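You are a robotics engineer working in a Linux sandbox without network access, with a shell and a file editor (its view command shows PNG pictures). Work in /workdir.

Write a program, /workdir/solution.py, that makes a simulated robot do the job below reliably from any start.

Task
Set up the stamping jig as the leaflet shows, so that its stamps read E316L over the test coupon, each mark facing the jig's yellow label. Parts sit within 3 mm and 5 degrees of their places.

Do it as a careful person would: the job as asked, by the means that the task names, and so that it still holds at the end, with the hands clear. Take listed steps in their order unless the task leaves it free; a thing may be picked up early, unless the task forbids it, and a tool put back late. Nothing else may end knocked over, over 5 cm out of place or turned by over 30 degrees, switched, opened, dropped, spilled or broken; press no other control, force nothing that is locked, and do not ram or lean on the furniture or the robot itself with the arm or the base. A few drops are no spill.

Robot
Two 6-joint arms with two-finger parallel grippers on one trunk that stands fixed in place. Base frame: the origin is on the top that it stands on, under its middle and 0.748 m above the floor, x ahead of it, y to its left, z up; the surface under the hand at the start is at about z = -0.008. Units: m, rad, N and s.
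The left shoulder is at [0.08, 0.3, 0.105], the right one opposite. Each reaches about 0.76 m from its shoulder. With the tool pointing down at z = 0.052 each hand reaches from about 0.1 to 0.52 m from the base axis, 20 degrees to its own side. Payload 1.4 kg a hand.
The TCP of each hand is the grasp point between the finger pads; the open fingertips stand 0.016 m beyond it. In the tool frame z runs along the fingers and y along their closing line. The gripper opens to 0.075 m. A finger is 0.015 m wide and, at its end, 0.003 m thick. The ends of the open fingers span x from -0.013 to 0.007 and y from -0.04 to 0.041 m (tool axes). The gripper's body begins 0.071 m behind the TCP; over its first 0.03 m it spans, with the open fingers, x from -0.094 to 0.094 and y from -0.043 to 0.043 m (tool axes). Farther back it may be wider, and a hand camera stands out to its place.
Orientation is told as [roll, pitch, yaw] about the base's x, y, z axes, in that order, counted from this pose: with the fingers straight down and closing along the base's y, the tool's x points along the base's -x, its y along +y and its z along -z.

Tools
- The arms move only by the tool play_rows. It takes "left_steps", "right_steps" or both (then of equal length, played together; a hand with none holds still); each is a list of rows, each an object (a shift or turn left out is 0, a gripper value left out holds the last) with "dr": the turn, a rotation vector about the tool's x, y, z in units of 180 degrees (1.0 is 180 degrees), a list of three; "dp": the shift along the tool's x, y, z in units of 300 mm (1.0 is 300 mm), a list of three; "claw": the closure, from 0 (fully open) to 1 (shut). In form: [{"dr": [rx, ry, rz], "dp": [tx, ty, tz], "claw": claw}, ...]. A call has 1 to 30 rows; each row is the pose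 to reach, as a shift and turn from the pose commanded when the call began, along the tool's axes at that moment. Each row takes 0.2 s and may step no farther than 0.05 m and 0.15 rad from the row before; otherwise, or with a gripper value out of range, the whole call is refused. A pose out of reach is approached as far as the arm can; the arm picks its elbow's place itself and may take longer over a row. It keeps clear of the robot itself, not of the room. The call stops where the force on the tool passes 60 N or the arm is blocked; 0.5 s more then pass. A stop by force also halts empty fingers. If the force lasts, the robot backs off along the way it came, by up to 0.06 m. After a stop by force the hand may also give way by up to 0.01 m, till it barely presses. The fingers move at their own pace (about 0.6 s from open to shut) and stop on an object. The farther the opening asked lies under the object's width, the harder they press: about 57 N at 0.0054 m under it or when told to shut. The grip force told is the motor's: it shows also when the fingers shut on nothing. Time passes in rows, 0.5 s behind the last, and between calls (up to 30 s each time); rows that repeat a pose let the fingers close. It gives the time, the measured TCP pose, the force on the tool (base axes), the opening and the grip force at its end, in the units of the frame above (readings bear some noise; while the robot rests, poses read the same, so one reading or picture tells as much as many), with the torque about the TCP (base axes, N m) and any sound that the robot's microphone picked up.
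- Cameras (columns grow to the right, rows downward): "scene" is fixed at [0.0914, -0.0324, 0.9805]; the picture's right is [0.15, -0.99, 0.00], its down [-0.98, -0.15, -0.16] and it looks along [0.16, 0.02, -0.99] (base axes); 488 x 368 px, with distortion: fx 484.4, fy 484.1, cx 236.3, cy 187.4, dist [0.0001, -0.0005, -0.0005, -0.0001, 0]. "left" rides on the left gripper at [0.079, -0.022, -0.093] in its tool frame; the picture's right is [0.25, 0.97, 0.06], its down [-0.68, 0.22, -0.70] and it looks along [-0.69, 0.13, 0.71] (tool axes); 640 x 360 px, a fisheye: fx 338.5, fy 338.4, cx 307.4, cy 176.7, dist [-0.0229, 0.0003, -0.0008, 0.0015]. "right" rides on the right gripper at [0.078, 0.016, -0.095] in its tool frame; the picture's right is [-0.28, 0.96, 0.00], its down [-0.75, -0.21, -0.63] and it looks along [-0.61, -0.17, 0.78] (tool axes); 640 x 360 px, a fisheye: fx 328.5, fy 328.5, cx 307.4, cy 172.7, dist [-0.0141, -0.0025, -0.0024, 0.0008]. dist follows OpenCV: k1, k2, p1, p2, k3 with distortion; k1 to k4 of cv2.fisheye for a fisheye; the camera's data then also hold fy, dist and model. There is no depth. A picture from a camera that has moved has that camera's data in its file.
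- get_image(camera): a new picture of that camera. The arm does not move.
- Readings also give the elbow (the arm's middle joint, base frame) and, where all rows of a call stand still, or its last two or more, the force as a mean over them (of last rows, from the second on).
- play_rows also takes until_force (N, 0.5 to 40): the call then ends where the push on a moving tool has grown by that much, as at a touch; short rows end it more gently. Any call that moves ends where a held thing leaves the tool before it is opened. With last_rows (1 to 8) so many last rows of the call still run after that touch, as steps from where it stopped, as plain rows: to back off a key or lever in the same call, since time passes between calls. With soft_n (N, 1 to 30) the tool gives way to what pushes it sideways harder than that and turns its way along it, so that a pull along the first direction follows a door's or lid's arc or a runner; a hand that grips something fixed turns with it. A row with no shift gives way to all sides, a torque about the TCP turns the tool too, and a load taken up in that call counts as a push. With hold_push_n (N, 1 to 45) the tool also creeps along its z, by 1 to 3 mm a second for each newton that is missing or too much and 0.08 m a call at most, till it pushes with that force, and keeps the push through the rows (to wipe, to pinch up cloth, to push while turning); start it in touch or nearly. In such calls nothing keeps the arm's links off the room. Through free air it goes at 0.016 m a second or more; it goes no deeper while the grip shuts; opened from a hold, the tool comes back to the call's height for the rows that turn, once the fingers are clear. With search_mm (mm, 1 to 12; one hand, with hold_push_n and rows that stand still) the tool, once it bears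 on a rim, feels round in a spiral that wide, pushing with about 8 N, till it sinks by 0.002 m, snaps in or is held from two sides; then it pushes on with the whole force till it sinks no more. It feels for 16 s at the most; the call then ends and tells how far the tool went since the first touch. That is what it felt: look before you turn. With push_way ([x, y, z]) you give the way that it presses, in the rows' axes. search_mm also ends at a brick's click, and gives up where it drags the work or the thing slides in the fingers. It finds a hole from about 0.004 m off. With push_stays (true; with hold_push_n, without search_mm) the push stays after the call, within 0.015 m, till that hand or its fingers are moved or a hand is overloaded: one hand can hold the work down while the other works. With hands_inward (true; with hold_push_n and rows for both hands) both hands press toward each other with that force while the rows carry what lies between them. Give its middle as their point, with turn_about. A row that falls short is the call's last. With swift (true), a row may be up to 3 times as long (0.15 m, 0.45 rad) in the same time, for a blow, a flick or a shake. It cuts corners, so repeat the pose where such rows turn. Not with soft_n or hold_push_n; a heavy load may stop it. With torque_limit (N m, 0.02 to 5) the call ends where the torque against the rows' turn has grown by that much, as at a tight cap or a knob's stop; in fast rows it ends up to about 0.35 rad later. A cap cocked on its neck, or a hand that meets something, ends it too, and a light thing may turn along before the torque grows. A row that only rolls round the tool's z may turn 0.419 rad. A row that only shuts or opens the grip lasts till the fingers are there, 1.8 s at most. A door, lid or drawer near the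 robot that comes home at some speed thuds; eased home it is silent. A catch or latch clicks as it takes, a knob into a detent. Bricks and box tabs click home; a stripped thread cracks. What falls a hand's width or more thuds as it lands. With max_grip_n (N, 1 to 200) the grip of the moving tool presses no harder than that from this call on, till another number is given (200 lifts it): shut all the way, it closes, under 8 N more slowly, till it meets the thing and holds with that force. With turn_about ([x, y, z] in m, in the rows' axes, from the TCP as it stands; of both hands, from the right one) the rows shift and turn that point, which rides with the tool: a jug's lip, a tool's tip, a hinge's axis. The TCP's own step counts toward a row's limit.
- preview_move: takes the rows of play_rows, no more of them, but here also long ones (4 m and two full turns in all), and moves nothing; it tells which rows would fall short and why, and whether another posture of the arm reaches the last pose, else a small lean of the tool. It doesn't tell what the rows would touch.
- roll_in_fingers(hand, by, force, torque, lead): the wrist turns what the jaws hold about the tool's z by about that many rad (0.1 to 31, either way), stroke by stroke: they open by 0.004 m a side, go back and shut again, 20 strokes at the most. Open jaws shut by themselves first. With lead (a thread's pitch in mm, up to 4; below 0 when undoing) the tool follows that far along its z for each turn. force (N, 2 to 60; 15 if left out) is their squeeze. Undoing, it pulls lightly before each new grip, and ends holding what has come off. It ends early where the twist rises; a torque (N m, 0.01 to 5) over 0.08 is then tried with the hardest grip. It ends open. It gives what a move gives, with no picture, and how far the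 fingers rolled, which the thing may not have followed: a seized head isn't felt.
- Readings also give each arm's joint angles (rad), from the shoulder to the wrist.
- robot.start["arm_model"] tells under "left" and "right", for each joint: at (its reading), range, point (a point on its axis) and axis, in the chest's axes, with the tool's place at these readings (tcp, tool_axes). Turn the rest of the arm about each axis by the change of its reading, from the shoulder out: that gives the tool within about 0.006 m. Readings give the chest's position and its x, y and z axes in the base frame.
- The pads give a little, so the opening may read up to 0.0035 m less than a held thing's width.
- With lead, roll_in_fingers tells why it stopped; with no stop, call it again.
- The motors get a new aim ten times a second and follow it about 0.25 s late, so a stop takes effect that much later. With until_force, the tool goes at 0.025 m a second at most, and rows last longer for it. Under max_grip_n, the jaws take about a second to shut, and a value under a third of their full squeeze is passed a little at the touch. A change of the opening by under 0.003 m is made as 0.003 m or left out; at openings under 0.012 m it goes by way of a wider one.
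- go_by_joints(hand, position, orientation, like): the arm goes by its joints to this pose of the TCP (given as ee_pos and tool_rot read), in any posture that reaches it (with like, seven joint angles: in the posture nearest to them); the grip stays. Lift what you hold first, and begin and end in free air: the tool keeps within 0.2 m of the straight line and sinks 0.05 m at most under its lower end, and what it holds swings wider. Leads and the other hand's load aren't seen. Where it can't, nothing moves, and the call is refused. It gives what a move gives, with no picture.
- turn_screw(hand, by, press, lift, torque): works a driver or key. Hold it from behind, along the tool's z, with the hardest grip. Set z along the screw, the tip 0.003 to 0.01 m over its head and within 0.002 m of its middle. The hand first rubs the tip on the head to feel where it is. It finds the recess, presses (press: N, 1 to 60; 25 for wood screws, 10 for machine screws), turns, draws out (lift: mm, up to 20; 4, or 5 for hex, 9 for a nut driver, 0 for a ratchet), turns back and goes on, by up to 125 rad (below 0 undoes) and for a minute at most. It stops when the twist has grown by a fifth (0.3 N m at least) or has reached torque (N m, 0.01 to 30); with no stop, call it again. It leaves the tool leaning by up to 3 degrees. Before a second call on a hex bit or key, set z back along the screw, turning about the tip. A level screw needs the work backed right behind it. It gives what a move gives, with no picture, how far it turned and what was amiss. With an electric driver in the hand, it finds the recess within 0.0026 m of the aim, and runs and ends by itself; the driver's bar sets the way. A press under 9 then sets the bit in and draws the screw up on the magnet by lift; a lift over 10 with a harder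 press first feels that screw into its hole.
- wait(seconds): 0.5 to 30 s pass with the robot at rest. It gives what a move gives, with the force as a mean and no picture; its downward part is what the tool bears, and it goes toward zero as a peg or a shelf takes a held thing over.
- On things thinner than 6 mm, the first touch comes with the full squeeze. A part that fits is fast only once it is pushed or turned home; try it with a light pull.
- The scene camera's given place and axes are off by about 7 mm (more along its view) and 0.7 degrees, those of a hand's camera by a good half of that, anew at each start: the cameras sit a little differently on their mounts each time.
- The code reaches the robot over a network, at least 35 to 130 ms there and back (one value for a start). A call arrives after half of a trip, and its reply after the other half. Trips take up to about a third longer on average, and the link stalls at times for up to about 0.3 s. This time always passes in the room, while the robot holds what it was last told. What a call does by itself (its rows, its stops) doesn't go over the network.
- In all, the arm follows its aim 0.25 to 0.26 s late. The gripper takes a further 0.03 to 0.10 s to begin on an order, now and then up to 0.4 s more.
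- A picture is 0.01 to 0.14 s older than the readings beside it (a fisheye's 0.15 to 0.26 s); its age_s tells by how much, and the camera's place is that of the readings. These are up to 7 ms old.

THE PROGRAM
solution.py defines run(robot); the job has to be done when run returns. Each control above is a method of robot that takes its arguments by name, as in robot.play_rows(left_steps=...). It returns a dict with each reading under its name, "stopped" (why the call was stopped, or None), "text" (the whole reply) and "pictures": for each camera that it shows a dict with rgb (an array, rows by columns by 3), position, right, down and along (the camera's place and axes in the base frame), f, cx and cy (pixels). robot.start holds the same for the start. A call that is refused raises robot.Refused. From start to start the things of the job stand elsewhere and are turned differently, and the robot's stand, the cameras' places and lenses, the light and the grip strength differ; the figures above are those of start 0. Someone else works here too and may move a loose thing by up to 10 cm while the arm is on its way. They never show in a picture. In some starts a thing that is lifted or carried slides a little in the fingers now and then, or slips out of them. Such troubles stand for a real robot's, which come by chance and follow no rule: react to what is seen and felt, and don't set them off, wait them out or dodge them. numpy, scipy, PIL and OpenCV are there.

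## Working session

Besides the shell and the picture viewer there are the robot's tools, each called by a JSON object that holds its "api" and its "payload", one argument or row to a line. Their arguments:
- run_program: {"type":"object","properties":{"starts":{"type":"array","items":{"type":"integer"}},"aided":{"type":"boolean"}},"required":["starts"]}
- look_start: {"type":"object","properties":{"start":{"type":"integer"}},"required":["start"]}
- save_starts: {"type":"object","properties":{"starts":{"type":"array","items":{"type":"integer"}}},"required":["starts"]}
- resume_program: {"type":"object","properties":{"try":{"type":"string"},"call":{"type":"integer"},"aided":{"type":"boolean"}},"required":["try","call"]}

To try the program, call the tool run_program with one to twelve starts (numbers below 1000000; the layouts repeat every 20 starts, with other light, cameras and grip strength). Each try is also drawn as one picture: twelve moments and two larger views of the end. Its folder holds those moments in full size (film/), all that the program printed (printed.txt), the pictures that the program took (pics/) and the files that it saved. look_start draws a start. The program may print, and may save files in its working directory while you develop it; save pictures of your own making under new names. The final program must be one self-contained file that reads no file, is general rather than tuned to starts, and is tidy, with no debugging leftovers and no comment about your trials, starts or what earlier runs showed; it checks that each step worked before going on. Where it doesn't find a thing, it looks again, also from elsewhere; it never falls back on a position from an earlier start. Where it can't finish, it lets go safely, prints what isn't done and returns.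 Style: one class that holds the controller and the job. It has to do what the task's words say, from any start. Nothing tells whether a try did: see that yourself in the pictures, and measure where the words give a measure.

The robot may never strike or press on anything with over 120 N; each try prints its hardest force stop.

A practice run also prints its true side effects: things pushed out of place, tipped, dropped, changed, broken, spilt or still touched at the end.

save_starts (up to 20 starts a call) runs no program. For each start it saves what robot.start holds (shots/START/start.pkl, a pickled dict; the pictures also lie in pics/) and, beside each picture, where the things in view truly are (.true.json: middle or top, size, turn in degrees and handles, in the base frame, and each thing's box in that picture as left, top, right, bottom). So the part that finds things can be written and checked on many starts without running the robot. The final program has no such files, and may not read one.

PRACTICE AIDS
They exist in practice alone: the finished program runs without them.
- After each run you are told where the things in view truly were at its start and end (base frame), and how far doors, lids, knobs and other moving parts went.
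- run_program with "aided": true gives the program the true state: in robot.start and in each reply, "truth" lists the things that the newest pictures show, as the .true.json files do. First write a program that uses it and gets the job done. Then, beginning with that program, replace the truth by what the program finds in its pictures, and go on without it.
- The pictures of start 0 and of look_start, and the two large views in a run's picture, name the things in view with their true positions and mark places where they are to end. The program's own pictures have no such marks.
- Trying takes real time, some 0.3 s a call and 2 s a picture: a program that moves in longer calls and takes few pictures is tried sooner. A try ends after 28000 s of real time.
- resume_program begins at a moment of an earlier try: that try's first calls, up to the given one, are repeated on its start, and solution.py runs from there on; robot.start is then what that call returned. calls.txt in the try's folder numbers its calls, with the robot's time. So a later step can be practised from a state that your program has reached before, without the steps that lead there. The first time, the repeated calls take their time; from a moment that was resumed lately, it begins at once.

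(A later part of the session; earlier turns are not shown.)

```bash
cd /workdir && sed -n 1,560p src/g_job.py
```

```text
# ---------------------------------------------------------------- the job

DOWN = frame(axes=np.diag([-1.0, 1.0, -1.0]))   # the tool with its fingers straight down
PAD, FINGERTIP = np.array([0.0, 0.0, 8.0]), np.array([0.0, 0.0, 16.0])
HAND_TIPS = np.vstack([FINGERTIP, hand_corners(0)[0]])   # one of them is the hand's lowest point
CEILING = 145.0   # above the table; nothing in front of the leaflet is as high
FARTHEST = 490.0  # what shows farther ahead is a drawing on the leaflet
AJAR = 34.0       # the fingers' opening when a stamp goes from hand to hand
FOUND = 0.25      # the least score that is believed of a thing found anew,
TRACKED = 0.2     # and of one that is seen where it was expected
PATIENCE = 3600   # seconds,
MOST_STEPS = 90   # and steps, after which the job is given up
# Where to aim, along the tool's x and y, when a part did not go in at the tries before.
PROBES = [(0, 0), (0, 0), (0.8, 0), (-0.8, 0), (0, 0.7), (0, -0.7), (1.6, 0), (-1.6, 0)]


def make_thing(name, form, size, spot=None, socket=None, goal=None):
    """A thing lies loose at a pose, sits in a socket at a seat, or is held by an arm."""
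    return Record(name=name, form=form, size=np.array(size), spot=spot, goal=goal, found=False,
                  pose=None, socket=socket, seat=socket and socket.seat, arm=None, held=None,
                  moves=0, evidence=np.zeros((len(MARKS), 4)), mark=None)


def make_socket(name, holder, place, rim):
    return Record(name=name, holder=holder, seat=level(place), depth=rim - place[2])


def head_cover(grasp):
    """How much a grasp across a stamp keeps the other hand from its head."""
    return abs(grasp[2, 3] - 30) / 10 - 4 * grasp[2, 2]


def require(condition, trouble):
    """Gives up the current step unless the condition holds."""
    if not condition:
        raise RuntimeError(trouble)


class StampingJigJob:
    """Controls both arms and does the job, looking before and after every step."""

    def __init__(self, robot):
        self.robot = robot
        self.arms = [make_arm(robot.start, hand) for hand in HANDS]
        self.table, self.scale, self.clock = 0.0, 1.0, 0.0
        self.steps = 0
        self.sightings = []   # for calibration
        self.calibrated = False
        self.jig = make_thing("jig", JIG, (160, 80, PAD_TOP), spot_jig)
        self.block = make_thing("stamp block", BLOCK, (190, 130, BLOCK_TOP), spot_block)
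        self.coupon = make_thing("test coupon", COUPON, COUPON_SIZE, spot_coupon,
                                 goal=make_socket("pocket", self.jig, (0, 0, JIG_TOP), PAD_TOP))
        self.bar = make_thing("guide bar", BAR, BAR_SIZE, spot_bar,
                              goal=make_socket("pins", self.jig, (0, 0, PAD_TOP), PIN_TOP))
        self.slots = [make_socket(f"slot {n}", self.block, (*place, SLOT_FLOOR), BLOCK_TOP)
                      for n, place in enumerate(SLOTS)]
        self.holes = [make_socket(f"hole {n}", self.bar, (*place, 0), BAR_SIZE[2])
                      for n, place in enumerate(HOLES)]
        self.stamps = [make_thing(f"stamp from {slot.name}", STAMP, STAMP_SIZE, socket=slot)
                       for slot in self.slots]
        self.things = [self.jig, self.block, self.coupon, self.bar] + self.stamps
        self.read(robot.start)

    # ------------------------------------------------------------ where things are

    def other(self, arm):
        return next(other for other in self.arms if other is not arm)

    def tool(self, arm):
        return true_tool(arm, arm.angles - arm.slack)

    def pose(self, thing):
        if thing.arm:
            return self.tool(thing.arm) @ thing.held
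        if thing.socket:
            return self.pose(thing.socket.holder) @ sized(thing.seat, self.scale)
        return thing.pose

    def pose_in(self, holder, thing):
        if thing is holder:
            return np.eye(4)
        return self.pose_in(holder, thing.socket.holder) @ sized(thing.seat, self.scale)

    def seat_pose(self, socket, quarter=0):
        seat = socket.seat @ level((0, 0, 0), quarter * QUARTER)
        return self.pose(socket.holder) @ sized(seat, self.scale)

    def top_of(self, thing):
        return apply(self.pose(thing), UP * thing.size * self.scale)

    def middle_of(self, thing, pose):
        return apply(pose, UP * thing.size * self.scale / 2)

    def root(self, thing):
        return self.root(thing.socket.holder) if thing.socket else thing

    def family(self, root):
        return [thing for thing in self.things if self.root(thing) is root]

    def others(self, things):
        names = [thing.name for thing in things]
        return [thing for thing in self.things
                if thing.name not in names and self.root(thing).found]

    def surroundings(self, things, origin=np.eye(4)):
        """All other things as one shape, in the frame with this pose."""
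        return joined([placed(thing.form, inv(origin) @ self.pose(thing), self.scale)
                       for thing in self.others(things)] + [shape([], [])])

    def lose(self, part, how):
        """Notes that a part has to be looked for, and gives up the current step."""
        part.pose, part.socket, part.found = self.pose(part), None, False
        part.evidence[:] = 0
        if part.arm:
            self.unload(part.arm)
        raise RuntimeError(f"the {part.name} {how}")

    def free_sockets(self, part):
        if part.form is not STAMP:
            return [part.goal]
        taken = [stamp.socket.name for stamp in self.stamps if stamp.socket and stamp is not part]
        return [socket for socket in self.slots + self.holes
                if socket.name not in taken and self.root(socket.holder).found]

    # ------------------------------------------------------------ moving

    def read(self, reply):
        """Takes in the readings; gives up the current step if a held part is gone."""
        self.clock = reply["clock"]
        for arm in self.arms:
            angles = np.array(reply[f"{arm.hand}_joint angles"])[JOINTS]
            arm.slack = np.clip(arm.slack + angles - arm.angles, -BACKLASH, BACKLASH)
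            arm.angles, arm.opening = angles, reply[f"{arm.hand}_opening"] * 1000
        for arm in self.arms:
            if arm.load and (arm.opening < 5 or "left the tool" in (reply["stopped"] or "")):
                self.lose(arm.load, "has slipped out of the fingers")

    def play(self, arm, aims, claw=None, **options):
        """Plays joint aims as rows; False if they were not played to their end."""
        for first in range(0, len(aims), 30):
            batch = np.clip(aims[first:first + 30], *(arm.limits + [0.005, -0.005]).T)
            rows = rows_to(arm, batch, claw)
            reply = self.robot.play_rows(**{f"{arm.hand}_steps": rows}, **options)
            arm.aim, angles = batch[-1], np.array(reply[f"{arm.hand}_joint angles"])[JOINTS]
            stopped = (reply["stopped"] or "as far as the arm can" in reply["text"]
                       or abs(angles - arm.aim).max() > 0.25)
            if stopped:
                arm.aim, arm.aim_known = angles, False
            self.read(reply)
            if stopped:
                return False
        return True

    def recover(self, arm):
        """Gets clear after a stop, and makes the command that rows count from known again."""
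        if not self.follow(arm, self.way_up(arm, arm.angles)):
            tool = self.tool(arm)
            outward = (tool[:3, 3] - arm.points[0]) * [1, 1, 0]
            away = frame(25 * (outward / norm(outward) + [1, 0, 1])) @ tool
            self.follow(arm, self.line(arm, tool, away))
        tool = read_tool(arm, arm.aim)
        orientation = Rotation.from_matrix((tool @ DOWN)[:3, :3]).as_euler("xyz")
        with contextlib.suppress(self.robot.Refused):
            self.read(self.robot.go_by_joints(
                hand=arm.hand, position=(tool[:3, 3] / 1000).tolist(),
                orientation=orientation.tolist(), like=np.insert(arm.aim, 2, 0).tolist()))
            arm.aim_known = True

    def follow(self, arm, path, pace=0.09, **options):
        """Goes through joint readings, aiming ahead of them by friction and droop."""
        aims, last = [arm.aim], arm.angles
        for goal in path:
            arm.lead = np.clip(arm.lead + 2 * (goal - last), -arm.friction, arm.friction)
            aim, last = goal + arm.lead + arm.droop, goal
            count = math.ceil(abs(aim - aims[-1]) @ [1, 1, 1, 1, 1, 0.7] / pace + 1e-6)
            aims.extend(np.linspace(aims[-1], aim, count + 1)[1:])
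        return self.play(arm, aims[1:] + aims[-1:], **options)

    def arrive(self, arm, path, pace=0.09):
        """Follows a path through free air, and learns the droop from where the arm stops."""
        arrived = self.follow(arm, path, pace)
        if arrived:
            arm.droop = np.clip(arm.droop + 0.4 * (path[-1] - arm.angles), -0.03, 0.03)
        return arrived

    def line(self, arm, start, end):
        """Joint readings along a straight way of the tool."""
        step = untwist(inv(start) @ end)
        shares = np.linspace(0, 1, math.ceil(norm(step[:3]) / 6 + 1.01))[1:]
        return [angles_for(arm, start @ twist(step * share)) for share in shares]

    def glide(self, arm, tool):
        require(self.arrive(arm, self.line(arm, self.tool(arm), tool), pace=0.05),
                f"the {arm.hand} arm was stopped")

    def grip(self, arm, opening, force=200):
        self.play(arm, [arm.aim] * 2, claw=1 - min(opening / WIDE_OPEN, 1), max_grip_n=force)

    def lowest(self, arm, tool):
        points = list(HAND_TIPS)
        if arm.load:
            points.extend(apply(arm.load.held, outline(arm.load.form) * self.scale))
        return apply(tool, points)[:, 2].min()

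    def climb(self, arm, angles, height):
        """The way up by this height: straight, or from the shoulder where the wrist can't."""
        path, count = [angles], math.ceil(height / 12)
        for _ in range(count):
            tool = true_tool(arm, path[-1])
            higher = angles_for(arm, lifted(tool, height / count))
            if leeway(arm, higher) < 0.04:
                reach = max(norm((tool[:3, 3] - arm.points[0])[:2]) - 20, 100)
                higher = path[-1] - np.eye(6)[1] * height / count / reach
            path.append(higher)
        return path

    def way_up(self, arm, angles):
        missing = self.table + CEILING - self.lowest(arm, true_tool(arm, angles))
        return self.climb(arm, angles, missing)

    def route(self, arm, tool):
        """Up, across above everything, and down to a pose."""
        up, down = self.way_up(arm, arm.angles), self.way_up(arm, angles_for(arm, tool))
        across = [self.way_up(arm, angles)[-1] for angles in np.linspace(up[-1], down[-1], 7)[1:-1]]
        return up + across + down[-1:] * 2 + down[::-1]

    def travel(self, arm, tool):
        arm.parked = False
        if not arm.aim_known:
            self.recover(arm)
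        return self.arrive(arm, self.route(arm, tool))

    def has_free_way(self, arm, tool):
        """Parks the other arm, and asks whether this one would meet the robot on its route."""
        self.park(self.other(arm))
        if not arm.aim_known:
            self.recover(arm)
        route = np.array(self.route(arm, tool))
        rows = rows_to(arm, route[np.linspace(0, len(route) - 1, 30).astype(int)])
        return "would meet" not in self.robot.preview_move(**{f"{arm.hand}_steps": rows})["text"]

    def reach(self, arm, tool):
        require(self.travel(arm, tool), f"the {arm.hand} arm was stopped")

    def park(self, arm):
        if not arm.parked:
            side = np.sign(arm.points[0, 1])
            place = np.r_[arm.points[0, :2] + [160, 105 * side], self.table + CEILING + 20]
            arm.parked = self.travel(arm, level(place, 0.55 * side) @ DOWN @ about(PAD, (0, -0.2, 0)))

    def freedom(self, arm, tool):
        """The joints' leeway at a pose; none if the camera nears the mast or the upper arm."""
        angles, camera = angles_for(arm, tool), (tool @ arm.mount)[:3, 3]
        upper_arm = apply(link_moves(arm.screws, angles - SQUARE_POSTURE)[1],
                          np.linspace(arm.points[1], arm.points[2], 9))
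        clear = norm(camera[:2]) > 85 and norm(upper_arm - camera).min() > 80
        return leeway(arm, angles) if clear else -1.0

    def keeps_back(self, tool):
        """Whether the hand stays out of the space behind the work, where the leaflet leans."""
        ahead, _, height = apply(tool, HAND_TIPS).T
        return (ahead < 370 + 0.5 * (height - self.table)).all()

    def settle(self, arm, goal, carried, tolerance):
        """Nudges as few joints as will do till a frame that the tool carries is at the goal.

        The joints stick and then jump, so each one that moves adds an error of its own.
        """
        def error(change):
            tool = true_tool(arm, arm.angles - arm.slack + change)
            return untwist(inv(goal) @ tool @ carried) / (tolerance * np.repeat([1, DEG], 3))

        urge = np.zeros(6)
        for allowed in np.linspace(1, 1.8, 20):
            miss = error(0)
            if abs(miss).max() < allowed:
                return True
            slopes = (error(np.eye(6) * 1e-4) - miss).T / 1e-4
            options = []
            for used in itertools.product((0, 1), repeat=6):
                moves = np.linalg.lstsq(slopes * used, -miss, rcond=None)[0] * used
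                scatter = slopes * np.maximum(SCATTER, 0.003 - abs(moves)) * used
                options.append((norm(miss + slopes @ moves) ** 2 + (scatter ** 2).sum(), moves))
            moves = min(options[1:], key=lambda option: option[0])[1]
            moves /= max(1, abs(moves).sum() / 0.05)
            ways, before = np.sign(moves), arm.angles
            wanted = before + moves + ways * BACKLASH - abs(ways) * arm.slack
            arm.lead, urge = ways * arm.friction, np.where(urge * ways > 0, urge, 0)
            aim = wanted + arm.lead + arm.droop + urge
            rows = np.linspace(arm.aim, aim, 2 + int(abs(aim - arm.aim).sum() / 0.12))[1:]
            require(self.play(arm, [*rows, aim]), f"the {arm.hand} arm was stopped")
            urge = np.where(abs(arm.angles - before) < 0.0011, urge + 0.002 * ways, 0)
            short = np.clip(wanted - arm.angles, -0.004, 0.004)
            arm.droop = arm.droop + 0.15 * short
            arm.friction = np.clip(arm.friction + 0.08 * short * ways, FRICTION / 2, FRICTION * 2)
        return False

    # ------------------------------------------------------------ looking

    def take_picture(self, camera):
        return self.robot.get_image(camera=camera)["pictures"][camera]

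    def take_view(self, arm):
        view = make_view(self.take_picture(arm.hand), self.tool(arm) @ arm.mount)
        view.hand, view.screens = arm.hand, hand_solids(arm.opening, 1.5)[1:] @ arm.mount
        return view

    def look_pose(self, arm, point, yaw, used):
        """A pose above everything from which the point shows under the fingers, beside a load.

        Where the arm can't do that, it aims a little nearer to the middle of its reach.
        The camera keeps away from the places that were used before.
        """
        eye = arm.mount[:3, 3]
        ray = FINGERTIP + [12, math.copysign(30, eye[1]) if arm.load else 0, 0] - eye
        outward = (point - arm.points[0]) * [1, 1, 0]
        way = outward / norm(outward)
        turns = sorted(grid(range(-180, 180, 15), range(-28, 45, 4)),
                       key=lambda pair: abs(pair[0]) + max(2 * pair[1], -4 * pair[1]))
        for share, (swing, lean) in itertools.product((0, 0.2, 0.4), turns):
            axes = turn(np.cross(way, UP) * lean * DEG) @ turn(UP * (yaw + swing * DEG))
            tool = frame(point + share * (300 * way - outward), axes) @ DOWN @ frame(-eye)
            missing = self.table + CEILING - self.lowest(arm, tool)
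            tool = tool @ frame(ray * missing / (tool[2, :3] @ ray))
            camera = tool @ arm.mount
            if (all(norm(camera[:3, 3] - other) > 60 for other in used) and self.keeps_back(tool)
                    and in_picture(arm.lens, project(arm.lens, apply(inv(camera), point)), 55)
                    and self.freedom(arm, tool) > 0.05 and self.has_free_way(arm, tool)):
                return tool
        return None

    def look_at(self, arm, point, yaw, used=()):
        """Moves so that the camera sees the point, and gives the view; None if it can't."""
        tool = self.look_pose(arm, point, yaw, used)
        if tool is None or not self.travel(arm, tool):
            return None
        if not arm.load and arm.opening < WIDE_OPEN - 5:
            self.grip(arm, WIDE_OPEN)
        return self.take_view(arm)

    def look_around(self, arm, point, swings=(-70, 0, 70)):
        """Views of a point from several sides, one after the other."""
        bearing, used = math.atan2(*(point - arm.points[0])[1::-1]), []
        for swing in swings:
            if view := self.look_at(arm, point, bearing + swing * DEG, used):
                used.append(view.camera[:3, 3])
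                yield view

    def nearest_arm(self, point):
        return min(self.arms, key=lambda arm: (not arm.load, norm(point - arm.points[0])))

    # ------------------------------------------------------------ measuring

    def measure_mount(self, arm, picture):
        told = inv(read_tool(arm, arm.angles)) @ told_camera(picture)
        fit = fit_mount(picture, arm.opening, told)
        arm.mount = inv(fit.seen) if fit else told
        return fit and fit.score > 0.4

    def screens(self, view, things):
        """The solids that may hide these things, in the camera's frame; a load with a margin."""
        return np.concatenate([view.screens] + [
            placed(other.form, inv(view.camera) @ self.pose(other), self.scale).solids
            - [0, 0, 0, 0.8 if other.arm else 0] for other in self.others(things)])

    def fit(self, view, things, pose, prior, least=TRACKED, **search):
        """Fits the things as one shape, with the first of them near this pose."""
        form = joined([placed(thing.form, self.pose_in(things[0], thing), self.scale)
                       for thing in things])
        fit = match(view, form, pose, prior, self.screens(view, things), **search)
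        return fit if fit and fit.score > least else None

    def has_colours(self, view, thing, fit):
        """False if the view shows that the thing's warm and grey points are not so."""
        family = self.family(thing)
        screens = np.concatenate([self.screens(view, family)] + [
            placed(part.form, fit.seen @ self.pose_in(thing, part), self.scale).solids
            for part in family if part is not thing]) - [0, 0, 0, 3]
        seen = [colours_at(view, apply(fit.seen, points * self.scale), screens) + 10
                for points in (thing.form.warms, thing.form.greys)]
        if min(map(len, seen)) < 5:
            return True
        warm, grey = (np.median(rgb[:, 0] / rgb[:, 2]) for rgb in seen)
        return warm > 1.1 * grey

    def guesses(self, view, thing):
        """Poses of a loose thing that its colours suggest."""
        foot = self.table + (12 if thing.goal else 0)
        poses = [pose for pose in thing.spot(view, foot, self.scale) if pose[0, 3] < FARTHEST]
        if thing is self.jig or thing.pose is None:
            return poses
        return [pose if pose[:, 0] @ thing.pose[:, 0] > 0 else pose @ HALF_TURN for pose in poses]

    def recognise(self, view, thing, within=None):
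        """The best fit of a loose thing in the view, within this distance of where it was."""
        def widely(pose):
            eye = apply(inv(pose), view.camera[:3, 3])
            variants = [np.r_[eye * nearer, 0, pitch * DEG, yaw * DEG]
                        for nearer in (-0.1, -0.05, 0, 0.05, 0.1) for yaw in (-8, -4, 0, 4, 8)
                        for pitch in ((-14, -7, 0, 7, 14) if thing.goal else (0,))]
            prior = spread(18, (3, 8 if thing.goal else 3, 8))
            return self.fit(view, family, pose, prior, reach=WIDEST_REACH, variants=variants)

        def is_plausible(fit):
            on_table = level(np.r_[fit.pose[:2, 3], self.table], yaw_of(fit.pose))
            return (fit.score > FOUND and self.has_colours(view, thing, fit)
                    and (thing.goal or not self.calibrated or is_near(fit.pose, on_table, 16, 4.5))
                    and (within is None or is_near(fit.pose, thing.pose, within, 100)))

        family, poses = self.family(thing), self.guesses(view, thing)
        if thing.pose is not None:
            poses = [pose for pose in [thing.pose] + poses
                     if within is None or is_near(pose, thing.pose, within, 181)]
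        fits = [widely(pose) for pose in poses]
        if any(fits):
            twins = [best_of(fits).pose @ sized(twin, self.scale) for twin in thing.form.twins]
            fits += [self.fit(view, family, pose, spread(4, 2)) for pose in twins]
        return best_of(fit for fit in fits if fit and is_plausible(fit))

    def see_loose(self, view, thing, widely):
        """Measures a loose thing; gives up the current step if it has been moved."""
        expected = thing.pose if thing.goal else level(thing.pose[:3, 3], yaw_of(thing.pose))
        tilt = 1.5 if thing.goal else 0.5
        variants = [np.r_[0, 0, z, 0, 0, yaw * DEG] for z in (-4, 0, 4) for yaw in (-2, 0, 2)]
        fit = self.fit(view, self.family(thing), expected, spread((5, 5, 3), (tilt, tilt, 2)),
                       reach=20, variants=variants)
        if fit and thing is self.coupon and not self.has_colours(view, thing, fit):
            fit = None
        if widely or not fit:
            elsewhere = self.recognise(view, thing, within=140)
            if elsewhere and (not fit or elsewhere.score > fit.score + 0.05):
                fit = best_of([fit, elsewhere])
        thing.found = bool(fit) and is_near(expected, fit.pose, 15, 12)
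        thing.pose = fit.pose if fit else expected
        require(thing.found, f"the {thing.name} is not where it was")

    def see_seated(self, view, part, maybe_high=False):
        """Measures how a part sits in its socket: right down, or maybe caught higher up."""
        if part.socket.holder is self.block:
            place, angle = (0.9, 0.9, 6 if maybe_high else 0.7), (2, 2, 4)
        elif part.form is STAMP:
            place, angle = (0.4, 0.4, 6 if maybe_high else 0.7), (0.7, 0.7, 1.5)
        elif maybe_high:
            place, angle = (1.5, 1, 5), (5 if part.form is COUPON else 1, 4, 1)
        else:
            place, angle = (0.4, 0.4, 0.3), (0.2, 0.2, 0.3)
        nominal = self.seat_pose(part.socket)
        fit = self.fit(view, [part], nominal, spread(place, angle), reach=16 if maybe_high else 8,
                       variants=[untwist(inv(nominal) @ self.pose(part))])
        if fit:
            part.seat = sized(inv(self.pose(part.socket.holder)) @ fit.pose, 1 / self.scale)
        return fit

    def see(self, view, thing, widely=False):
        """Measures a thing, and first what it sits in, near where it is expected."""
        require(view, f"the {thing.name} can't be looked at")
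        if thing.socket:
            self.see(view, thing.socket.holder, widely)
            self.see_seated(view, thing, maybe_high=not self.sits(thing))
        elif thing.form is STAMP:
            thing.pose = self.fit_fallen([view], thing, thing.pose, (2, 1)).pose
        else:
            self.see_loose(view, thing, widely)

    def see_load(self, view, arm, swing=12):
        """Measures how the held part lies in the fingers; it may have slid, or swung so far."""
        part, tool = arm.load, inv(arm.load.held)
        pose, pad, axes = self.pose(part), apply(tool, PAD), tool[:3, :3]
        slides = [untwist(tool @ frame((x, 0, z)) @ about(PAD, (0, angle * DEG, 0)) @ part.held)
                  for x in (-4, 0, 4) for z in (-4, 0, 4, 8) for angle in range(-swing, swing + 1, 4)]
        firm = self.fit(view, [part], pose, spread((1.0, 0.4, 1.0), (0.5, 0.7, 0.5), pad, axes),
                        reach=6)
        slid = self.fit(view, [part], pose, spread((4, 0.5, 5), (0.7, swing / 2, 0.7), pad, axes),
                        reach=6, variants=slides, tries=5)
        fit = slid if slid and (not firm or slid.score > firm.score + 0.06) else firm
        if fit:
            part.held = arm.mount @ fit.seen
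        return fit

    def read_stamp(self, view, stamp):
        """Adds what the stamp's top shows to the evidence of its mark; False if it is hidden."""
        fit = self.see_seated(view, stamp)
        if not fit:
            return False
        rim = apply(fit.seen, np.array(square(0, 0, STAMP_SIZE[2], 5))[:, 0] * self.scale)
        if len(colours_at(view, rim, self.screens(view, [stamp]))) < len(rim):
            return False
        area = cv2.contourArea(project(view.picture, rim).astype(np.float32))
        stamp.evidence += area * read_mark(view, fit.seen, self.scale)
        return True

    # ------------------------------------------------------------ finding

    def scene_guesses(self, thing):
        """Places that the scene camera suggests, now and as things stood at first."""
        for arm in self.arms:
            self.park(arm)
        pictures = self.take_picture("scene"), self.robot.start["pictures"]["scene"]
        guesses = [self.guesses(make_view(picture, told_camera(picture)), thing)
                   for picture in pictures]
        poses = itertools.chain(*itertools.zip_longest(*guesses))
        return [pose[:2, 3] for pose in poses if pose is not None]

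    def places_to_look(self, thing):
        """Where the thing was last, then what the scene camera suggests, then all the bench."""
        hints = [hint.pose[:2, 3] for hint in [thing] + [self.bar] * (thing is self.coupon)
                 if hint.pose is not None]
        yield from hints
        if thing.spot:
            yield from self.scene_guesses(thing)
        yield from sorted(grid((190, 330), (0, 150, 300, -150, -300)),
                          key=lambda place: sum(norm(hint - place) for hint in hints))

    def locate(self, thing):
        """Looks for a loose thing in one place after the other."""
        find = self.find_stamp if thing.form is STAMP else self.find_at
        visited = []
        for place in self.places_to_look(thing):
            place = np.r_[place, self.table + 25]
            if all(norm(place - other) > 50 for other in visited):
                visited.append(place)
                thing.found = find(self.nearest_arm(place), place, thing)
                if thing.found:
                    return
        self.jig.found = self.block.found = False   # it may have gone along with one of them
        raise RuntimeError(f"the {thing.name} was not found")

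    def find_at(self, arm, place, thing):
        """Looks for a thing around a place, and believes it when two views agree."""
        poses = []
        for swing in (0, 40, -40):
            view = next(self.look_around(arm, place, [swing]), None)
            fit = view and self.recognise(view, thing)
            if fit:
                thing.pose = fit.pose
                if any(is_near(pose, fit.pose, 15 if self.sightings else 30, 12) for pose in poses):
                    return True
                place = self.top_of(thing)
                poses.append(fit.pose)
            elif swing and not poses:
                break
        return False

    def fit_fallen(self, views, stamp, pose, deviations):
        """Fits a loose stamp to one view after the other; the second round gives the merit."""
        middle = UP * stamp.size * self.scale / 2
        prior, scores = spread(*deviations, middle), []
        for view in views * 2:
            fit = self.fit(view, [stamp], pose, prior, reach=8)
            scores.append(fit.score if fit else 0.1)
            if fit:
                pose = fit.pose
                prior = inv(inv(prior + fit.firmness) + inv(spread(1.2, (0.7, 0.7, 0.2), middle)))
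        return Record(pose=pose, merit=np.mean(scores[len(views):]))

    def caught_poses(self, views, screens, socket):
        """The poses of a stamp in a socket, upright or jammed, that best match the views' edges."""
        form = placed(STAMP, scale=self.scale)

        def caught(lean):
```

```bash
cd /workdir && sed -n 561,1100p src/g_job.py
```

```text
            depth = min(socket.depth, 180 / max(*np.abs(lean), 1))
            return self.seat_pose(socket) @ sized(
                frame(UP * socket.depth, turn(np.r_[lean, 0] * DEG)) @ frame(-UP * depth), self.scale)

        def votes(pose):
            return sum(score for view, solids in zip(views, screens) for score, _ in
                       likely_shifts(view, form, inv(view.camera) @ pose, solids, 4)[:1])

        leans = range(-45, 46, 5) if socket.holder is self.block else (-25, -15, 0, 15, 25)
        return [caught((0, 0))] + sorted(map(caught, grid(leans, leans)), key=votes)[-2:]

    def recognise_stamp(self, views, stamp, place):
        """The stamp's likeliest pose near a place: in a free socket, lying or leaning."""
        def is_possible(fit):
            middle, faces = self.middle_of(stamp, fit.pose), self.surroundings([stamp]).solids
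            return (faces @ np.r_[middle, 1]).max(1).min(initial=middle[2] - self.table) > 2

        screens = [self.screens(view, [stamp]) for view in views]
        paint = list(MARKS.values())[stamp.mark][0]
        caught = [pose for socket in self.free_sockets(stamp)
                  if norm(self.seat_pose(socket)[:2, 3] - place[:2]) < 80
                  for pose in self.caught_poses(views, screens, socket)]
        heads = [apply(pose, np.outer(range(44, 77, 8), UP) * self.scale) for pose in caught]
        painted = colour_votes(views, screens, paint, np.reshape(heads, (-1, 5, 3)))[1]
        starts = [(votes.mean(), pose, (2, (3, 3, 4))) for votes, pose in zip(painted, caught)]
        for guess in spot_stamp(views, screens, paint, np.r_[place[:2], self.table], self.scale):
            rolls, play = ((0, 30, -30), 6) if abs(guess.pose[2, 2]) > 0.25 else ((0,), 1)
            starts += [(guess.score, guess.pose @ level((0, 0, 0), roll * DEG), (3, (6, 6, play)))
                       for roll in rolls]
        fits = [Record(colours=colours, **vars(self.fit_fallen(views, stamp, pose, deviations)))
                for colours, pose, deviations in starts]
        return max(filter(is_possible, fits), key=lambda fit: (fit.merit - 0.12) * fit.colours,
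                   default=None)

    def find_stamp(self, arm, place, stamp):
        """Looks for a fallen stamp around a place, and believes it when seen from close by."""
        for _ in range(3):
            views = list(self.look_around(arm, place))
            fit = len(views) > 1 and self.recognise_stamp(views, stamp, place)
            if not fit or fit.merit * fit.colours < 0.07:
                break
            middle = self.middle_of(stamp, fit.pose)
            if norm((middle - place)[:2]) < 45:
                if fit.merit < TRACKED or fit.merit * fit.colours < 0.115:
                    break
                stamp.pose = fit.pose
                for socket in self.free_sockets(stamp):
                    offset = inv(self.seat_pose(socket)) @ fit.pose
                    if norm(offset[:3, 3]) < 7 and offset[2, 2] > 0.98:
                        stamp.socket, stamp.seat = socket, socket.seat
                return True
            place = middle
        return False

    def survey(self, arm, thing, swings=(-70, 0, 70)):
        """Looks at the jig or the block from several sides, which calibrates the arm."""
        for view in self.look_around(arm, self.top_of(thing), swings):
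            fit = self.recognise(view, thing)
            if not fit:
                continue
            thing.moves += not is_near(thing.pose, fit.pose, 30, 14)
            seen = sized(fit.seen, 1 / self.scale)
            self.sightings.append(Record(key=(thing.name, thing.moves), arm=arm, pose=fit.pose,
                                         angles=arm.angles - arm.slack, seen=seen,
                                         firmness=fit.firmness))
            self.table, self.scale = calibrate(self.arms, self.sightings, self.table, self.scale)
            view.camera = self.tool(arm) @ arm.mount
            thing.pose = view.camera @ sized(seen, self.scale)
            for stamp in self.family(thing)[1:]:
                self.read_stamp(view, stamp)

    def identify_stamps(self):
        """Names the stamps by their marks, of which each occurs once; False if in doubt."""
        scores = np.array([stamp.evidence.max(1) for stamp in self.stamps])
        marks = linear_sum_assignment(-scores)[1]
        signs = [list(MARKS)[mark] for mark in marks]
        if any(sign in TEXT and row[mark] <= max(0, 0.9 * row.max())
               for sign, mark, row in zip(signs, marks, scores)):
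            return False
        for stamp, mark, sign in zip(self.stamps, marks, signs):
            stamp.name, stamp.mark = f"stamp {sign}", mark
            stamp.goal = self.holes[TEXT.index(sign)] if sign in TEXT else None
        return True

    # ------------------------------------------------------------ planning

    def grasps(self, part):
        """Poses of the tool in the part's frame."""
        quarters = range(4) if part.form is STAMP else (0, 2)
        ahead = 16 if part.form is COUPON else 0   # off the middle, so the camera sees both ends
        for quarter, tilt in itertools.product(quarters, np.arange(-25, 26, 5) * DEG):
            height = max(part.size[2] * self.scale - 9, 9.5 + 6 * abs(math.sin(tilt)))
            yield (level(UP * height, quarter * QUARTER) @ DOWN
                   @ frame((ahead, 0, 0), turn([0, tilt, 0])) @ frame(-PAD))

    def cross_grasps(self):
        """Poses of the tool across a stamp, in the stamp's frame."""
        tilts = np.outer((-1, 1), (60, 75, 90, 105, 120)).ravel() * DEG
        for quarter, height, tilt in itertools.product(range(4), range(12, 69, 14), tilts):
            yield (level(UP * height * self.scale, quarter * QUARTER) @ DOWN
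                   @ frame(axes=turn([0, tilt, 0]))
                   @ frame(-PAD - UP * (3 + 6 * abs(math.cos(tilt)))))

    def goal_quarters(self, part):
        """The quarter turns in which the part is right; none for a stamp that is unread."""
        if part.form is not STAMP:
            return [0, 2]
        return [-part.evidence[part.mark].argmax() % 4] if part.evidence.any() else []

    def touches(self, points, tool, opening, margin):
        faces = hand_solids(opening, margin) @ inv(tool)
        return (faces[..., :3] @ points.T < -faces[..., 3:]).all(1).any()

    def free_opening(self, part, tool, points):
        """The widest useful opening at which the fingers are clear of other things."""
        width = part.size[1] * self.scale
        return width + next((extra for extra in (26, 12)
                             if not self.touches(points, tool, width + extra, 2)), 4)

    def obstacles(self, part):
        return outline(self.surroundings([part]))

    def strain(self, arm, part, grasp, pose, points, short=0.0):
        """How awkward it is to hold the part at this pose and to lift it out; inf if it can't be.

        The fingers may meet a neighbour when they are less than short above the pose.
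        """
        tool, width = pose @ grasp, part.size[1] * self.scale
        lean = norm(tool[:3, 2] + UP)
        if lean > 0.9 or apply(tool, HAND_TIPS[1:])[:, 2].min() < self.table + 10:
            return math.inf
        room = min(self.freedom(arm, lifted(tool, height)) for height in (0, 34))
        mishaps = sum(is_near(tool, mishap, 15, 12) for mishap in arm.mishaps + 2 * arm.barred)
        if (room < 0.05 or mishaps > 1 or self.touches(points, tool, width, -2.5)
                or self.touches(points, lifted(tool, short), width, 0.8)):
            return math.inf
        foot = corners(-part.size / 2, part.size / 2)[::2] * [self.scale, self.scale, 0]
        pixels = project(arm.lens, apply(inv(grasp @ arm.mount), foot))
        return ((lean / 0.3) ** 2 + 0.15 / room + self.touches(points, tool, width, 1)
                + 6 / (self.free_opening(part, tool, points) - width)
                + (not in_picture(arm.lens, pixels, 15).all()) + 1.5 * mishaps)

    def holds(self, part, grasps, points):
        """The ways to take the part where it is."""
        holds = [Record(cost=self.strain(arm, part, grasp, self.pose(part), points),
                        arm=arm, grasp=grasp, socket=None) for grasp in grasps for arm in self.arms]
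        return [hold for hold in holds if hold.cost < math.inf]

    def rests(self, part):
        """The free sockets and quarter turns in which a stamp can be left standing."""
        return [Record(cost=2 * (socket.holder is self.bar), socket=socket, quarter=quarter)
                for socket in self.free_sockets(part) for quarter in range(4) if part.form is STAMP]

    def cheapest(self, part, holds, stops, points):
        """A list of the best move with one of the holds to one of the stops, if there is one."""
        moves = [Record(cost=hold.cost + stop.cost + self.strain(
            hold.arm, part, hold.grasp, self.seat_pose(stop.socket, stop.quarter), points, short=8),
            arm=hold.arm, grasp=hold.grasp, socket=stop.socket, quarter=stop.quarter)
            for hold in holds for stop in stops]
        return sorted((move for move in moves if move.cost < math.inf), key=lambda m: m.cost)[:1]

    def moves_to(self, part, stops, points):
        """For each arm and grasp, the best move to one of the stops."""
        return [move for arm in self.arms for grasp in self.grasps(part) for move in
                self.cheapest(part, [Record(cost=0, arm=arm, grasp=grasp)], stops, points)]

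    def plan(self, part, to_rest=False):
        """The next move of a part toward its goal; of an unread stamp, to any rest.

        A stamp that no grasp takes to its goal goes there by way of rests.
        """
        points, quarters = self.obstacles(part), self.goal_quarters(part)
        if part.arm:
            holds = [Record(cost=0, arm=part.arm, grasp=inv(part.held))]
        else:
            holds = self.holds(part, self.grasps(part), points)
        if to_rest or not quarters or not holds:
            return next(iter(self.cheapest(part, holds, self.rests(part), points)), None)
        stops = [Record(cost=0, socket=socket, quarter=quarter) for quarter in quarters
                 for socket in self.free_sockets(part) if socket is part.goal]
        for _ in range(3):
            for move in self.cheapest(part, holds, stops, points):
                return move
            onward = self.moves_to(part, stops, points)
            stops = [move for rest in self.rests(part)
                     for move in self.cheapest(part, onward, [rest], points)]
        return None

    def plan_rescue(self, part):
        """The best hold across a fallen stamp; None for any other part."""
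        if part.form is not STAMP or part.arm or part.socket:
            return None
        holds = self.holds(part, self.cross_grasps(), self.obstacles(part))
        return min(holds, key=lambda hold: hold.cost + head_cover(hold.grasp), default=None)

    def meetings(self, giver, taker, grasp, cost):
        """The places at which the other hand can take a held stamp with this grasp."""
        held = inv(giver.load.held)
        parts = apply(held, hand_corners(AJAR))
        points = np.linspace(parts[:, :, None], parts[:, None], 7).reshape(-1, 3)
        down, across = (held + grasp)[:3, 2], (held - grasp)[:3, 2] * taker.points[0, 1]
        if norm(down) < 0.7 or self.touches(points, grasp, AJAR, 8):
            return
        down, across = down / norm(down), across / norm(across)
        pair = frame(axes=[np.cross(down, across), across, -down]) @ frame(-40 * UP)
        sight = (grasp @ taker.mount)[:3, 3] - 40 * UP
        cost += 8 * max(0, 0.6 - norm(sight[:2]) / norm(sight))   # end-on, depth is hard to tell
        for ahead, lean, yaw in itertools.product((280, 350), (0, 25), range(-45, 46, 15)):
            pose = (level((ahead, 0, self.table + CEILING + 80), yaw * DEG)
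                    @ frame(axes=turn([0, -lean * DEG, 0])) @ pair)
            room = min(self.freedom(arm, pose @ tool @ frame(-back * UP))
                       for arm, tool in ((giver, held), (taker, grasp)) for back in (0, 70))
            if room > 0.15 and self.keeps_back(pose @ held) and self.keeps_back(pose @ grasp):
                yield Record(merit=-cost - 0.5 / room, pose=pose, grasp=grasp)

    def plan_meeting(self, giver, taker):
        """How the other hand takes a stamp: by its head if it can then set it down, else across."""
        stamp = giver.load
        moves = self.moves_to(stamp, self.rests(stamp), self.obstacles(stamp))
        return (best_of(meeting for move in moves if move.arm is taker
                        for meeting in self.meetings(giver, taker, move.grasp, move.cost / 2))
                or best_of(meeting for grasp in self.cross_grasps()
                           for meeting in self.meetings(giver, taker, grasp, head_cover(grasp))))

    def choose_move(self, part):
        """The best next move on which the arm keeps clear of the robot itself."""
        while move := self.plan(part) or self.plan_rescue(part):
            pose = self.seat_pose(move.socket, move.quarter) if part.arm else self.pose(part)
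            move.tool = pose @ move.grasp
            if self.has_free_way(move.arm, move.tool):
                break
            move.arm.barred.append(move.tool)
        return move

    def turn_in_row(self, part):
        """Lowest for the part to see to next; stamps go in so that none hides the next hole."""
        if part.arm or not self.root(part).found:
            return -math.inf if part.arm else -200
        move = self.plan(part) or self.plan_rescue(part)
        if not move or move.socket is not part.goal:
            return -100 if move else math.inf
        tool = level((0, 0, 0), move.quarter * QUARTER) @ move.grasp
        return tool[0, 0] * part.goal.seat[0, 3]

    # ------------------------------------------------------------ handling

    def has_width(self, arm, part):
        return abs(arm.opening + 1 - part.size[1] * self.scale) < 3

    def load(self, arm, part, pose, grasp):
        """Notes that the fingers have shut on a part, which centres it between them."""
        off = untwist(inv(self.tool(arm)) @ pose @ grasp) * [1, 0, 1, 0, 1, 0]
        arm.load, part.arm, part.held, part.found = part, arm, twist(off) @ inv(grasp), True

    def unload(self, arm):
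        arm.load.arm = arm.load = None
        arm.droop = np.zeros(6)

    def let_go(self, arm):
        opening = self.free_opening(arm.load, self.tool(arm), self.obstacles(arm.load))
        self.unload(arm)
        self.grip(arm, max(opening, arm.opening + 4))
        self.follow(arm, self.climb(arm, arm.angles, 35), pace=0.05)
        self.grip(arm, WIDE_OPEN)

    def pick(self, part, arm, grasp):
        def tool(height=0.0):
            return lifted(self.pose(part) @ grasp, height)

        self.see(self.look_at(arm, self.top_of(part), yaw_of(tool() @ DOWN)), part, widely=True)
        self.grip(arm, self.free_opening(part, tool(), self.obstacles(part)))
        self.reach(arm, tool(30))
        self.see(self.take_view(arm), part, widely=True)
        self.settle(arm, tool(25), np.eye(4), (2, 1.5, 4, 1.5, 2, 1.5))
        self.glide(arm, tool(1))
        self.see(self.take_view(arm), part)
        self.settle(arm, tool(), np.eye(4), (1.5, 0.8, 1.2, 0.8, 1.5, 1.2))
        require(is_near(self.tool(arm), tool(), 6, 8), f"the fingers did not get to the {part.name}")
        opening = arm.opening
        axis = self.pose(part)[:3, 2]
        way = (axis if axis[2] > 0.8 else UP) * (part.socket.depth + 12 if part.socket else 25)
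        self.grip(arm, 0)
        if not self.has_width(arm, part):
            self.grip(arm, opening)
            self.lose(part, "was missed")
        part.pose, part.socket = self.pose(part), None
        self.load(arm, part, part.pose, grasp)
        self.glide(arm, frame(way) @ self.tool(arm))
        self.see_load(self.take_view(arm), arm)

    def hand_over(self, giver):
        """Passes a stamp that is held askew to the other hand, if possible by its head."""
        stamp, taker = giver.load, self.other(giver)
        stamp.evidence[:] = 0   # it is to be stood somewhere and taken anew
        meeting = self.plan_meeting(giver, taker)
        if not meeting:
            self.put_back(giver)
            raise RuntimeError(f"the other hand can't take the {stamp.name}")
        self.park(taker)
        self.grip(taker, AJAR)
        self.reach(giver, meeting.pose @ inv(stamp.held))
        self.reach(taker, self.pose(stamp) @ meeting.grasp @ frame(-70 * UP))
        try:
            self.take_over(giver, taker, meeting.grasp)
        finally:
            empty = giver if taker.load else taker
            self.glide(empty, self.tool(empty) @ frame(-60 * UP))
            self.park(empty)
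        self.see_load(self.take_view(taker), taker)

    def take_over(self, giver, taker, grasp):
        stamp = giver.load
        pose = self.pose(stamp)
        for back, unsure in ((50, 9), (22, 2.5), (0, 1.5)):
            self.glide(taker, pose @ grasp @ frame(-back * UP))
            view = self.take_view(taker)
            other_hand = hand_solids(giver.opening, 1.5) @ stamp.held @ inv(pose) @ view.camera
            view.screens = np.concatenate([view.screens, other_hand])
            fit = self.fit(view, [stamp], pose, spread(unsure, unsure / 4, grasp[:3, 3]),
                           reach=int(4 * unsure), tries=6,
                           variants=[np.r_[step, 0, 0, 0] * unsure
                                     for step in itertools.product((-1, 0, 1), repeat=3)])
            require(fit or not back, f"the {stamp.name} does not show in the other hand")
            pose = fit.pose if fit else pose
            if back == 22 and grasp[2, 2] < -0.8 and is_blank(view, fit.seen, self.scale):
                stamp.held = stamp.held @ sized(END_OVER_END, self.scale)
                raise RuntimeError(f"the {stamp.name} is held the other way round")
        self.settle(taker, pose @ grasp, np.eye(4), (1.5, 0.8, 1.5, 1.2, 2, 1.5))
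        self.grip(taker, 0)
        if not self.has_width(taker, stamp):
            self.grip(taker, AJAR)
            raise RuntimeError(f"the fingers did not close on the {stamp.name}")
        self.unload(giver)
        self.load(taker, stamp, pose, grasp)
        self.grip(giver, AJAR)

    def lower(self, arm, height):
        """Down by this height; at first by the shoulder alone, which keeps the tool over its spot."""
        tool = self.tool(arm)
        reach = norm((tool[:3, 3] - arm.points[0])[:2]) - 20
        dips = [arm.angles + np.eye(6)[1] * dip / reach for dip in (2, 4, 6, 6)]
        arm.lead = np.zeros(6)
        line = self.line(arm, lifted(tool, -6), lifted(tool, -height))
        self.follow(arm, dips + [angles + arm.slack for angles in line], pace=0.035)

    def insert(self, part, socket):
        """Lines the held part up over the socket and lowers it, until it goes in."""
        arm, rim = part.arm, socket.depth * self.scale
        tolerance = np.array([0.45, 0.45, 1.2] + ([1.2, 1.2, 1.5] if part.form is STAMP
                                                  else [1.3, 0.7, 0.3]))

        def measure(widely=False):
            view = self.take_view(arm)
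            self.see(view, socket.holder, widely)
            self.see_load(view, arm)

        def above(aside, height):
            shift = self.tool(arm)[:3, :2] @ aside * [1, 1, 0]
            return frame(shift) @ self.seat_pose(socket) @ frame(UP * (rim + height))

        def is_down():
            return (inv(self.seat_pose(socket)) @ self.pose(part))[2, 3] < max(0.4 * rim, rim - 7)

        for aside in PROBES:
            self.glide(arm, above(aside, 4) @ inv(part.held))
            for _ in range(4):
                self.settle(arm, above(aside, 3), part.held, tolerance)
                measure()
                miss = untwist(inv(above(aside, 3)) @ self.pose(part)) / np.repeat([1, DEG], 3)
                if (abs(miss) < 1.5 * tolerance).all():
                    break
            self.lower(arm, rim + 4)
            if is_down():
                self.see_load(self.take_view(arm), arm)
                if is_down():
                    return True
            self.glide(arm, lifted(self.tool(arm), (above(aside, 12) - self.pose(part))[2, 3]))
            measure(widely=True)
        return False

    def put(self, part, socket, quarter):
        arm = part.arm
        part.held = part.held @ level((0, 0, 0), -quarter * QUARTER)
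        part.pose = part.pose @ level((0, 0, 0), -quarter * QUARTER)
        part.evidence = np.roll(part.evidence, quarter, 1)

        def mouth(height=0.0):
            return self.seat_pose(socket) @ frame(UP * (socket.depth * self.scale + height))

        def measure(view):
            self.see(view, socket.holder, widely=True)
            require(self.see_load(view, arm) or self.see_load(view, arm, swing=60),
                    f"the {part.name} does not show in the fingers")

        measure(self.look_at(arm, mouth()[:3, 3], yaw_of(mouth() @ inv(part.held) @ DOWN)))
        gaps = [(self.seat_pose(socket) - self.pose(stamp))[:3, 3]
                for stamp in self.others([part]) if stamp.form is STAMP]
        aside = sum((0.5 * gap for gap in gaps if norm(gap) < 30), np.zeros(3))
        self.reach(arm, frame(aside) @ mouth(14) @ inv(part.held))
        measure(self.take_view(arm))
        require(self.insert(part, socket), f"the {part.name} did not go in")
        self.let_go(arm)
        part.socket, part.seat = socket, socket.seat
        self.check_seat(arm, part)

    def check_seat(self, arm, part):
        """Makes sure that a part sits right down in its socket."""
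        for view in itertools.chain([self.take_view(arm)], self.look_around(arm, self.top_of(part))):
            self.see(view, part.socket.holder)
            if self.see_seated(view, part, maybe_high=True) and self.sits(part):
                return
        if self.sits(part):   # no view showed it at all
            self.lose(part, "does not show in its place")
        raise RuntimeError(f"the {part.name} does not sit in its place")

    def sits(self, part):
        slack = 20 if part.socket.holder is self.block else 5
        return is_near(part.socket.seat, part.seat, 3, slack)

    def put_back(self, arm):
        """Stands a held stamp in a free socket; puts anything else down where it was taken."""
        part = arm.load
        move = self.plan(part, to_rest=True)
        if move:
            with contextlib.suppress(RuntimeError):
                self.put(part, move.socket, move.quarter)
        if arm.load:
            self.travel(arm, lifted(part.pose @ inv(part.held), 20))
            self.lower(arm, 20)
            self.let_go(arm)
            part.found = False

    # ------------------------------------------------------------ the steps

    def is_in_place(self, part):
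        return part.socket is part.goal and self.sits(part) and 0 in self.goal_quarters(part)

    def prepare(self):
        """Finds the jig and the stamps, and calibrates cameras and arms on the way."""
        for arm in self.arms:
            measured = self.measure_mount(arm, arm.lens)
            self.park(arm)
            if not measured:
                self.measure_mount(arm, self.take_picture(arm.hand))
        left, right = self.arms
        self.locate(self.jig)
        self.survey(left, self.jig, (-70, -20, 30, 80))
        self.survey(right, self.jig)
        for swings in ((-70, 0, 70), (-35, 35), (-100, 100)):
            self.locate(self.block)
            self.survey(right, self.block, swings)
            if self.identify_stamps():
                self.calibrated = True
                return
        raise RuntimeError("the stamps could not be read")

    def inspect(self, stamps):
        """Looks at standing stamps from several sides and reads which way their marks face."""
        point = np.mean([self.top_of(stamp) for stamp in stamps], 0)
        read = set()
        for view in self.look_around(self.nearest_arm(point), point):
            self.see(view, stamps[0].socket.holder)
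            read.update(stamp.name for stamp in stamps if self.read_stamp(view, stamp))
        for stamp in stamps:
            if stamp.name not in read:
                self.lose(stamp, "does not show in its place")

    def advance(self, part):
        """Does the next thing that brings a part nearer to its place."""
        needed = self.jig, self.root(self.bar), self.block, self.root(part)
        if missing := [thing for thing in needed if not thing.found]:
            self.locate(missing[0])
        elif part.socket and not self.goal_quarters(part):
            self.inspect([part])
        elif move := self.choose_move(part):
            move.arm.mishaps.append(move.tool)
            if part.arm:
                self.put(part, move.socket, move.quarter)
            else:
                self.pick(part, move.arm, move.grasp)
            move.arm.mishaps.pop()
        elif part.arm and part.form is not STAMP:
            self.put_back(part.arm)
        elif any(arm.mishaps for arm in self.arms):
            for arm in self.arms:
                arm.mishaps.clear()
        elif part.arm:
            self.hand_over(part.arm)
        else:
            self.lose(self.root(part), "lies where no hand can work")

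    def attempt(self, step, *arguments):
        """Tries a step, as long as there is hope; False if it was given up."""
        self.steps += 1
        require(self.steps < MOST_STEPS and self.clock < PATIENCE, "too many tries went wrong")
        try:
            step(*arguments)
        except (RuntimeError, self.robot.Refused) as trouble:
            print(f"Trying again: {trouble}.")
            return False
        return True

    def set_parts(self, parts):
        """Brings the parts to their places, starting over on each step that goes wrong."""
        while waiting := [part for part in parts if not self.is_in_place(part)]:
            self.attempt(self.advance, min(waiting, key=self.turn_in_row))

    def finish(self):
        """Puts down whatever is still held, clears the hands and tells what is not done."""
        for arm in sorted(self.arms, key=lambda arm: not arm.load):
            for step in [self.put_back] * bool(arm.load) + [self.park]:
                with contextlib.suppress(RuntimeError, self.robot.Refused):
                    step(arm)
        for part in self.things:
            if part.goal and not self.is_in_place(part):
                print(f"Not done: the {part.name} is not in its place.")

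    def run(self):
        try:
            self.prepare()
            stamps = [stamp for stamp in self.stamps if stamp.goal]
            for parts in ([self.coupon], [self.bar], stamps):
                self.set_parts(parts)
            while not self.attempt(self.inspect, stamps):
                self.set_parts(stamps)
        except (RuntimeError, self.robot.Refused) as trouble:
            print(f"The jig is not set up: {trouble}.")
        self.finish()


def run(robot):
    StampingJigJob(robot).run()
```

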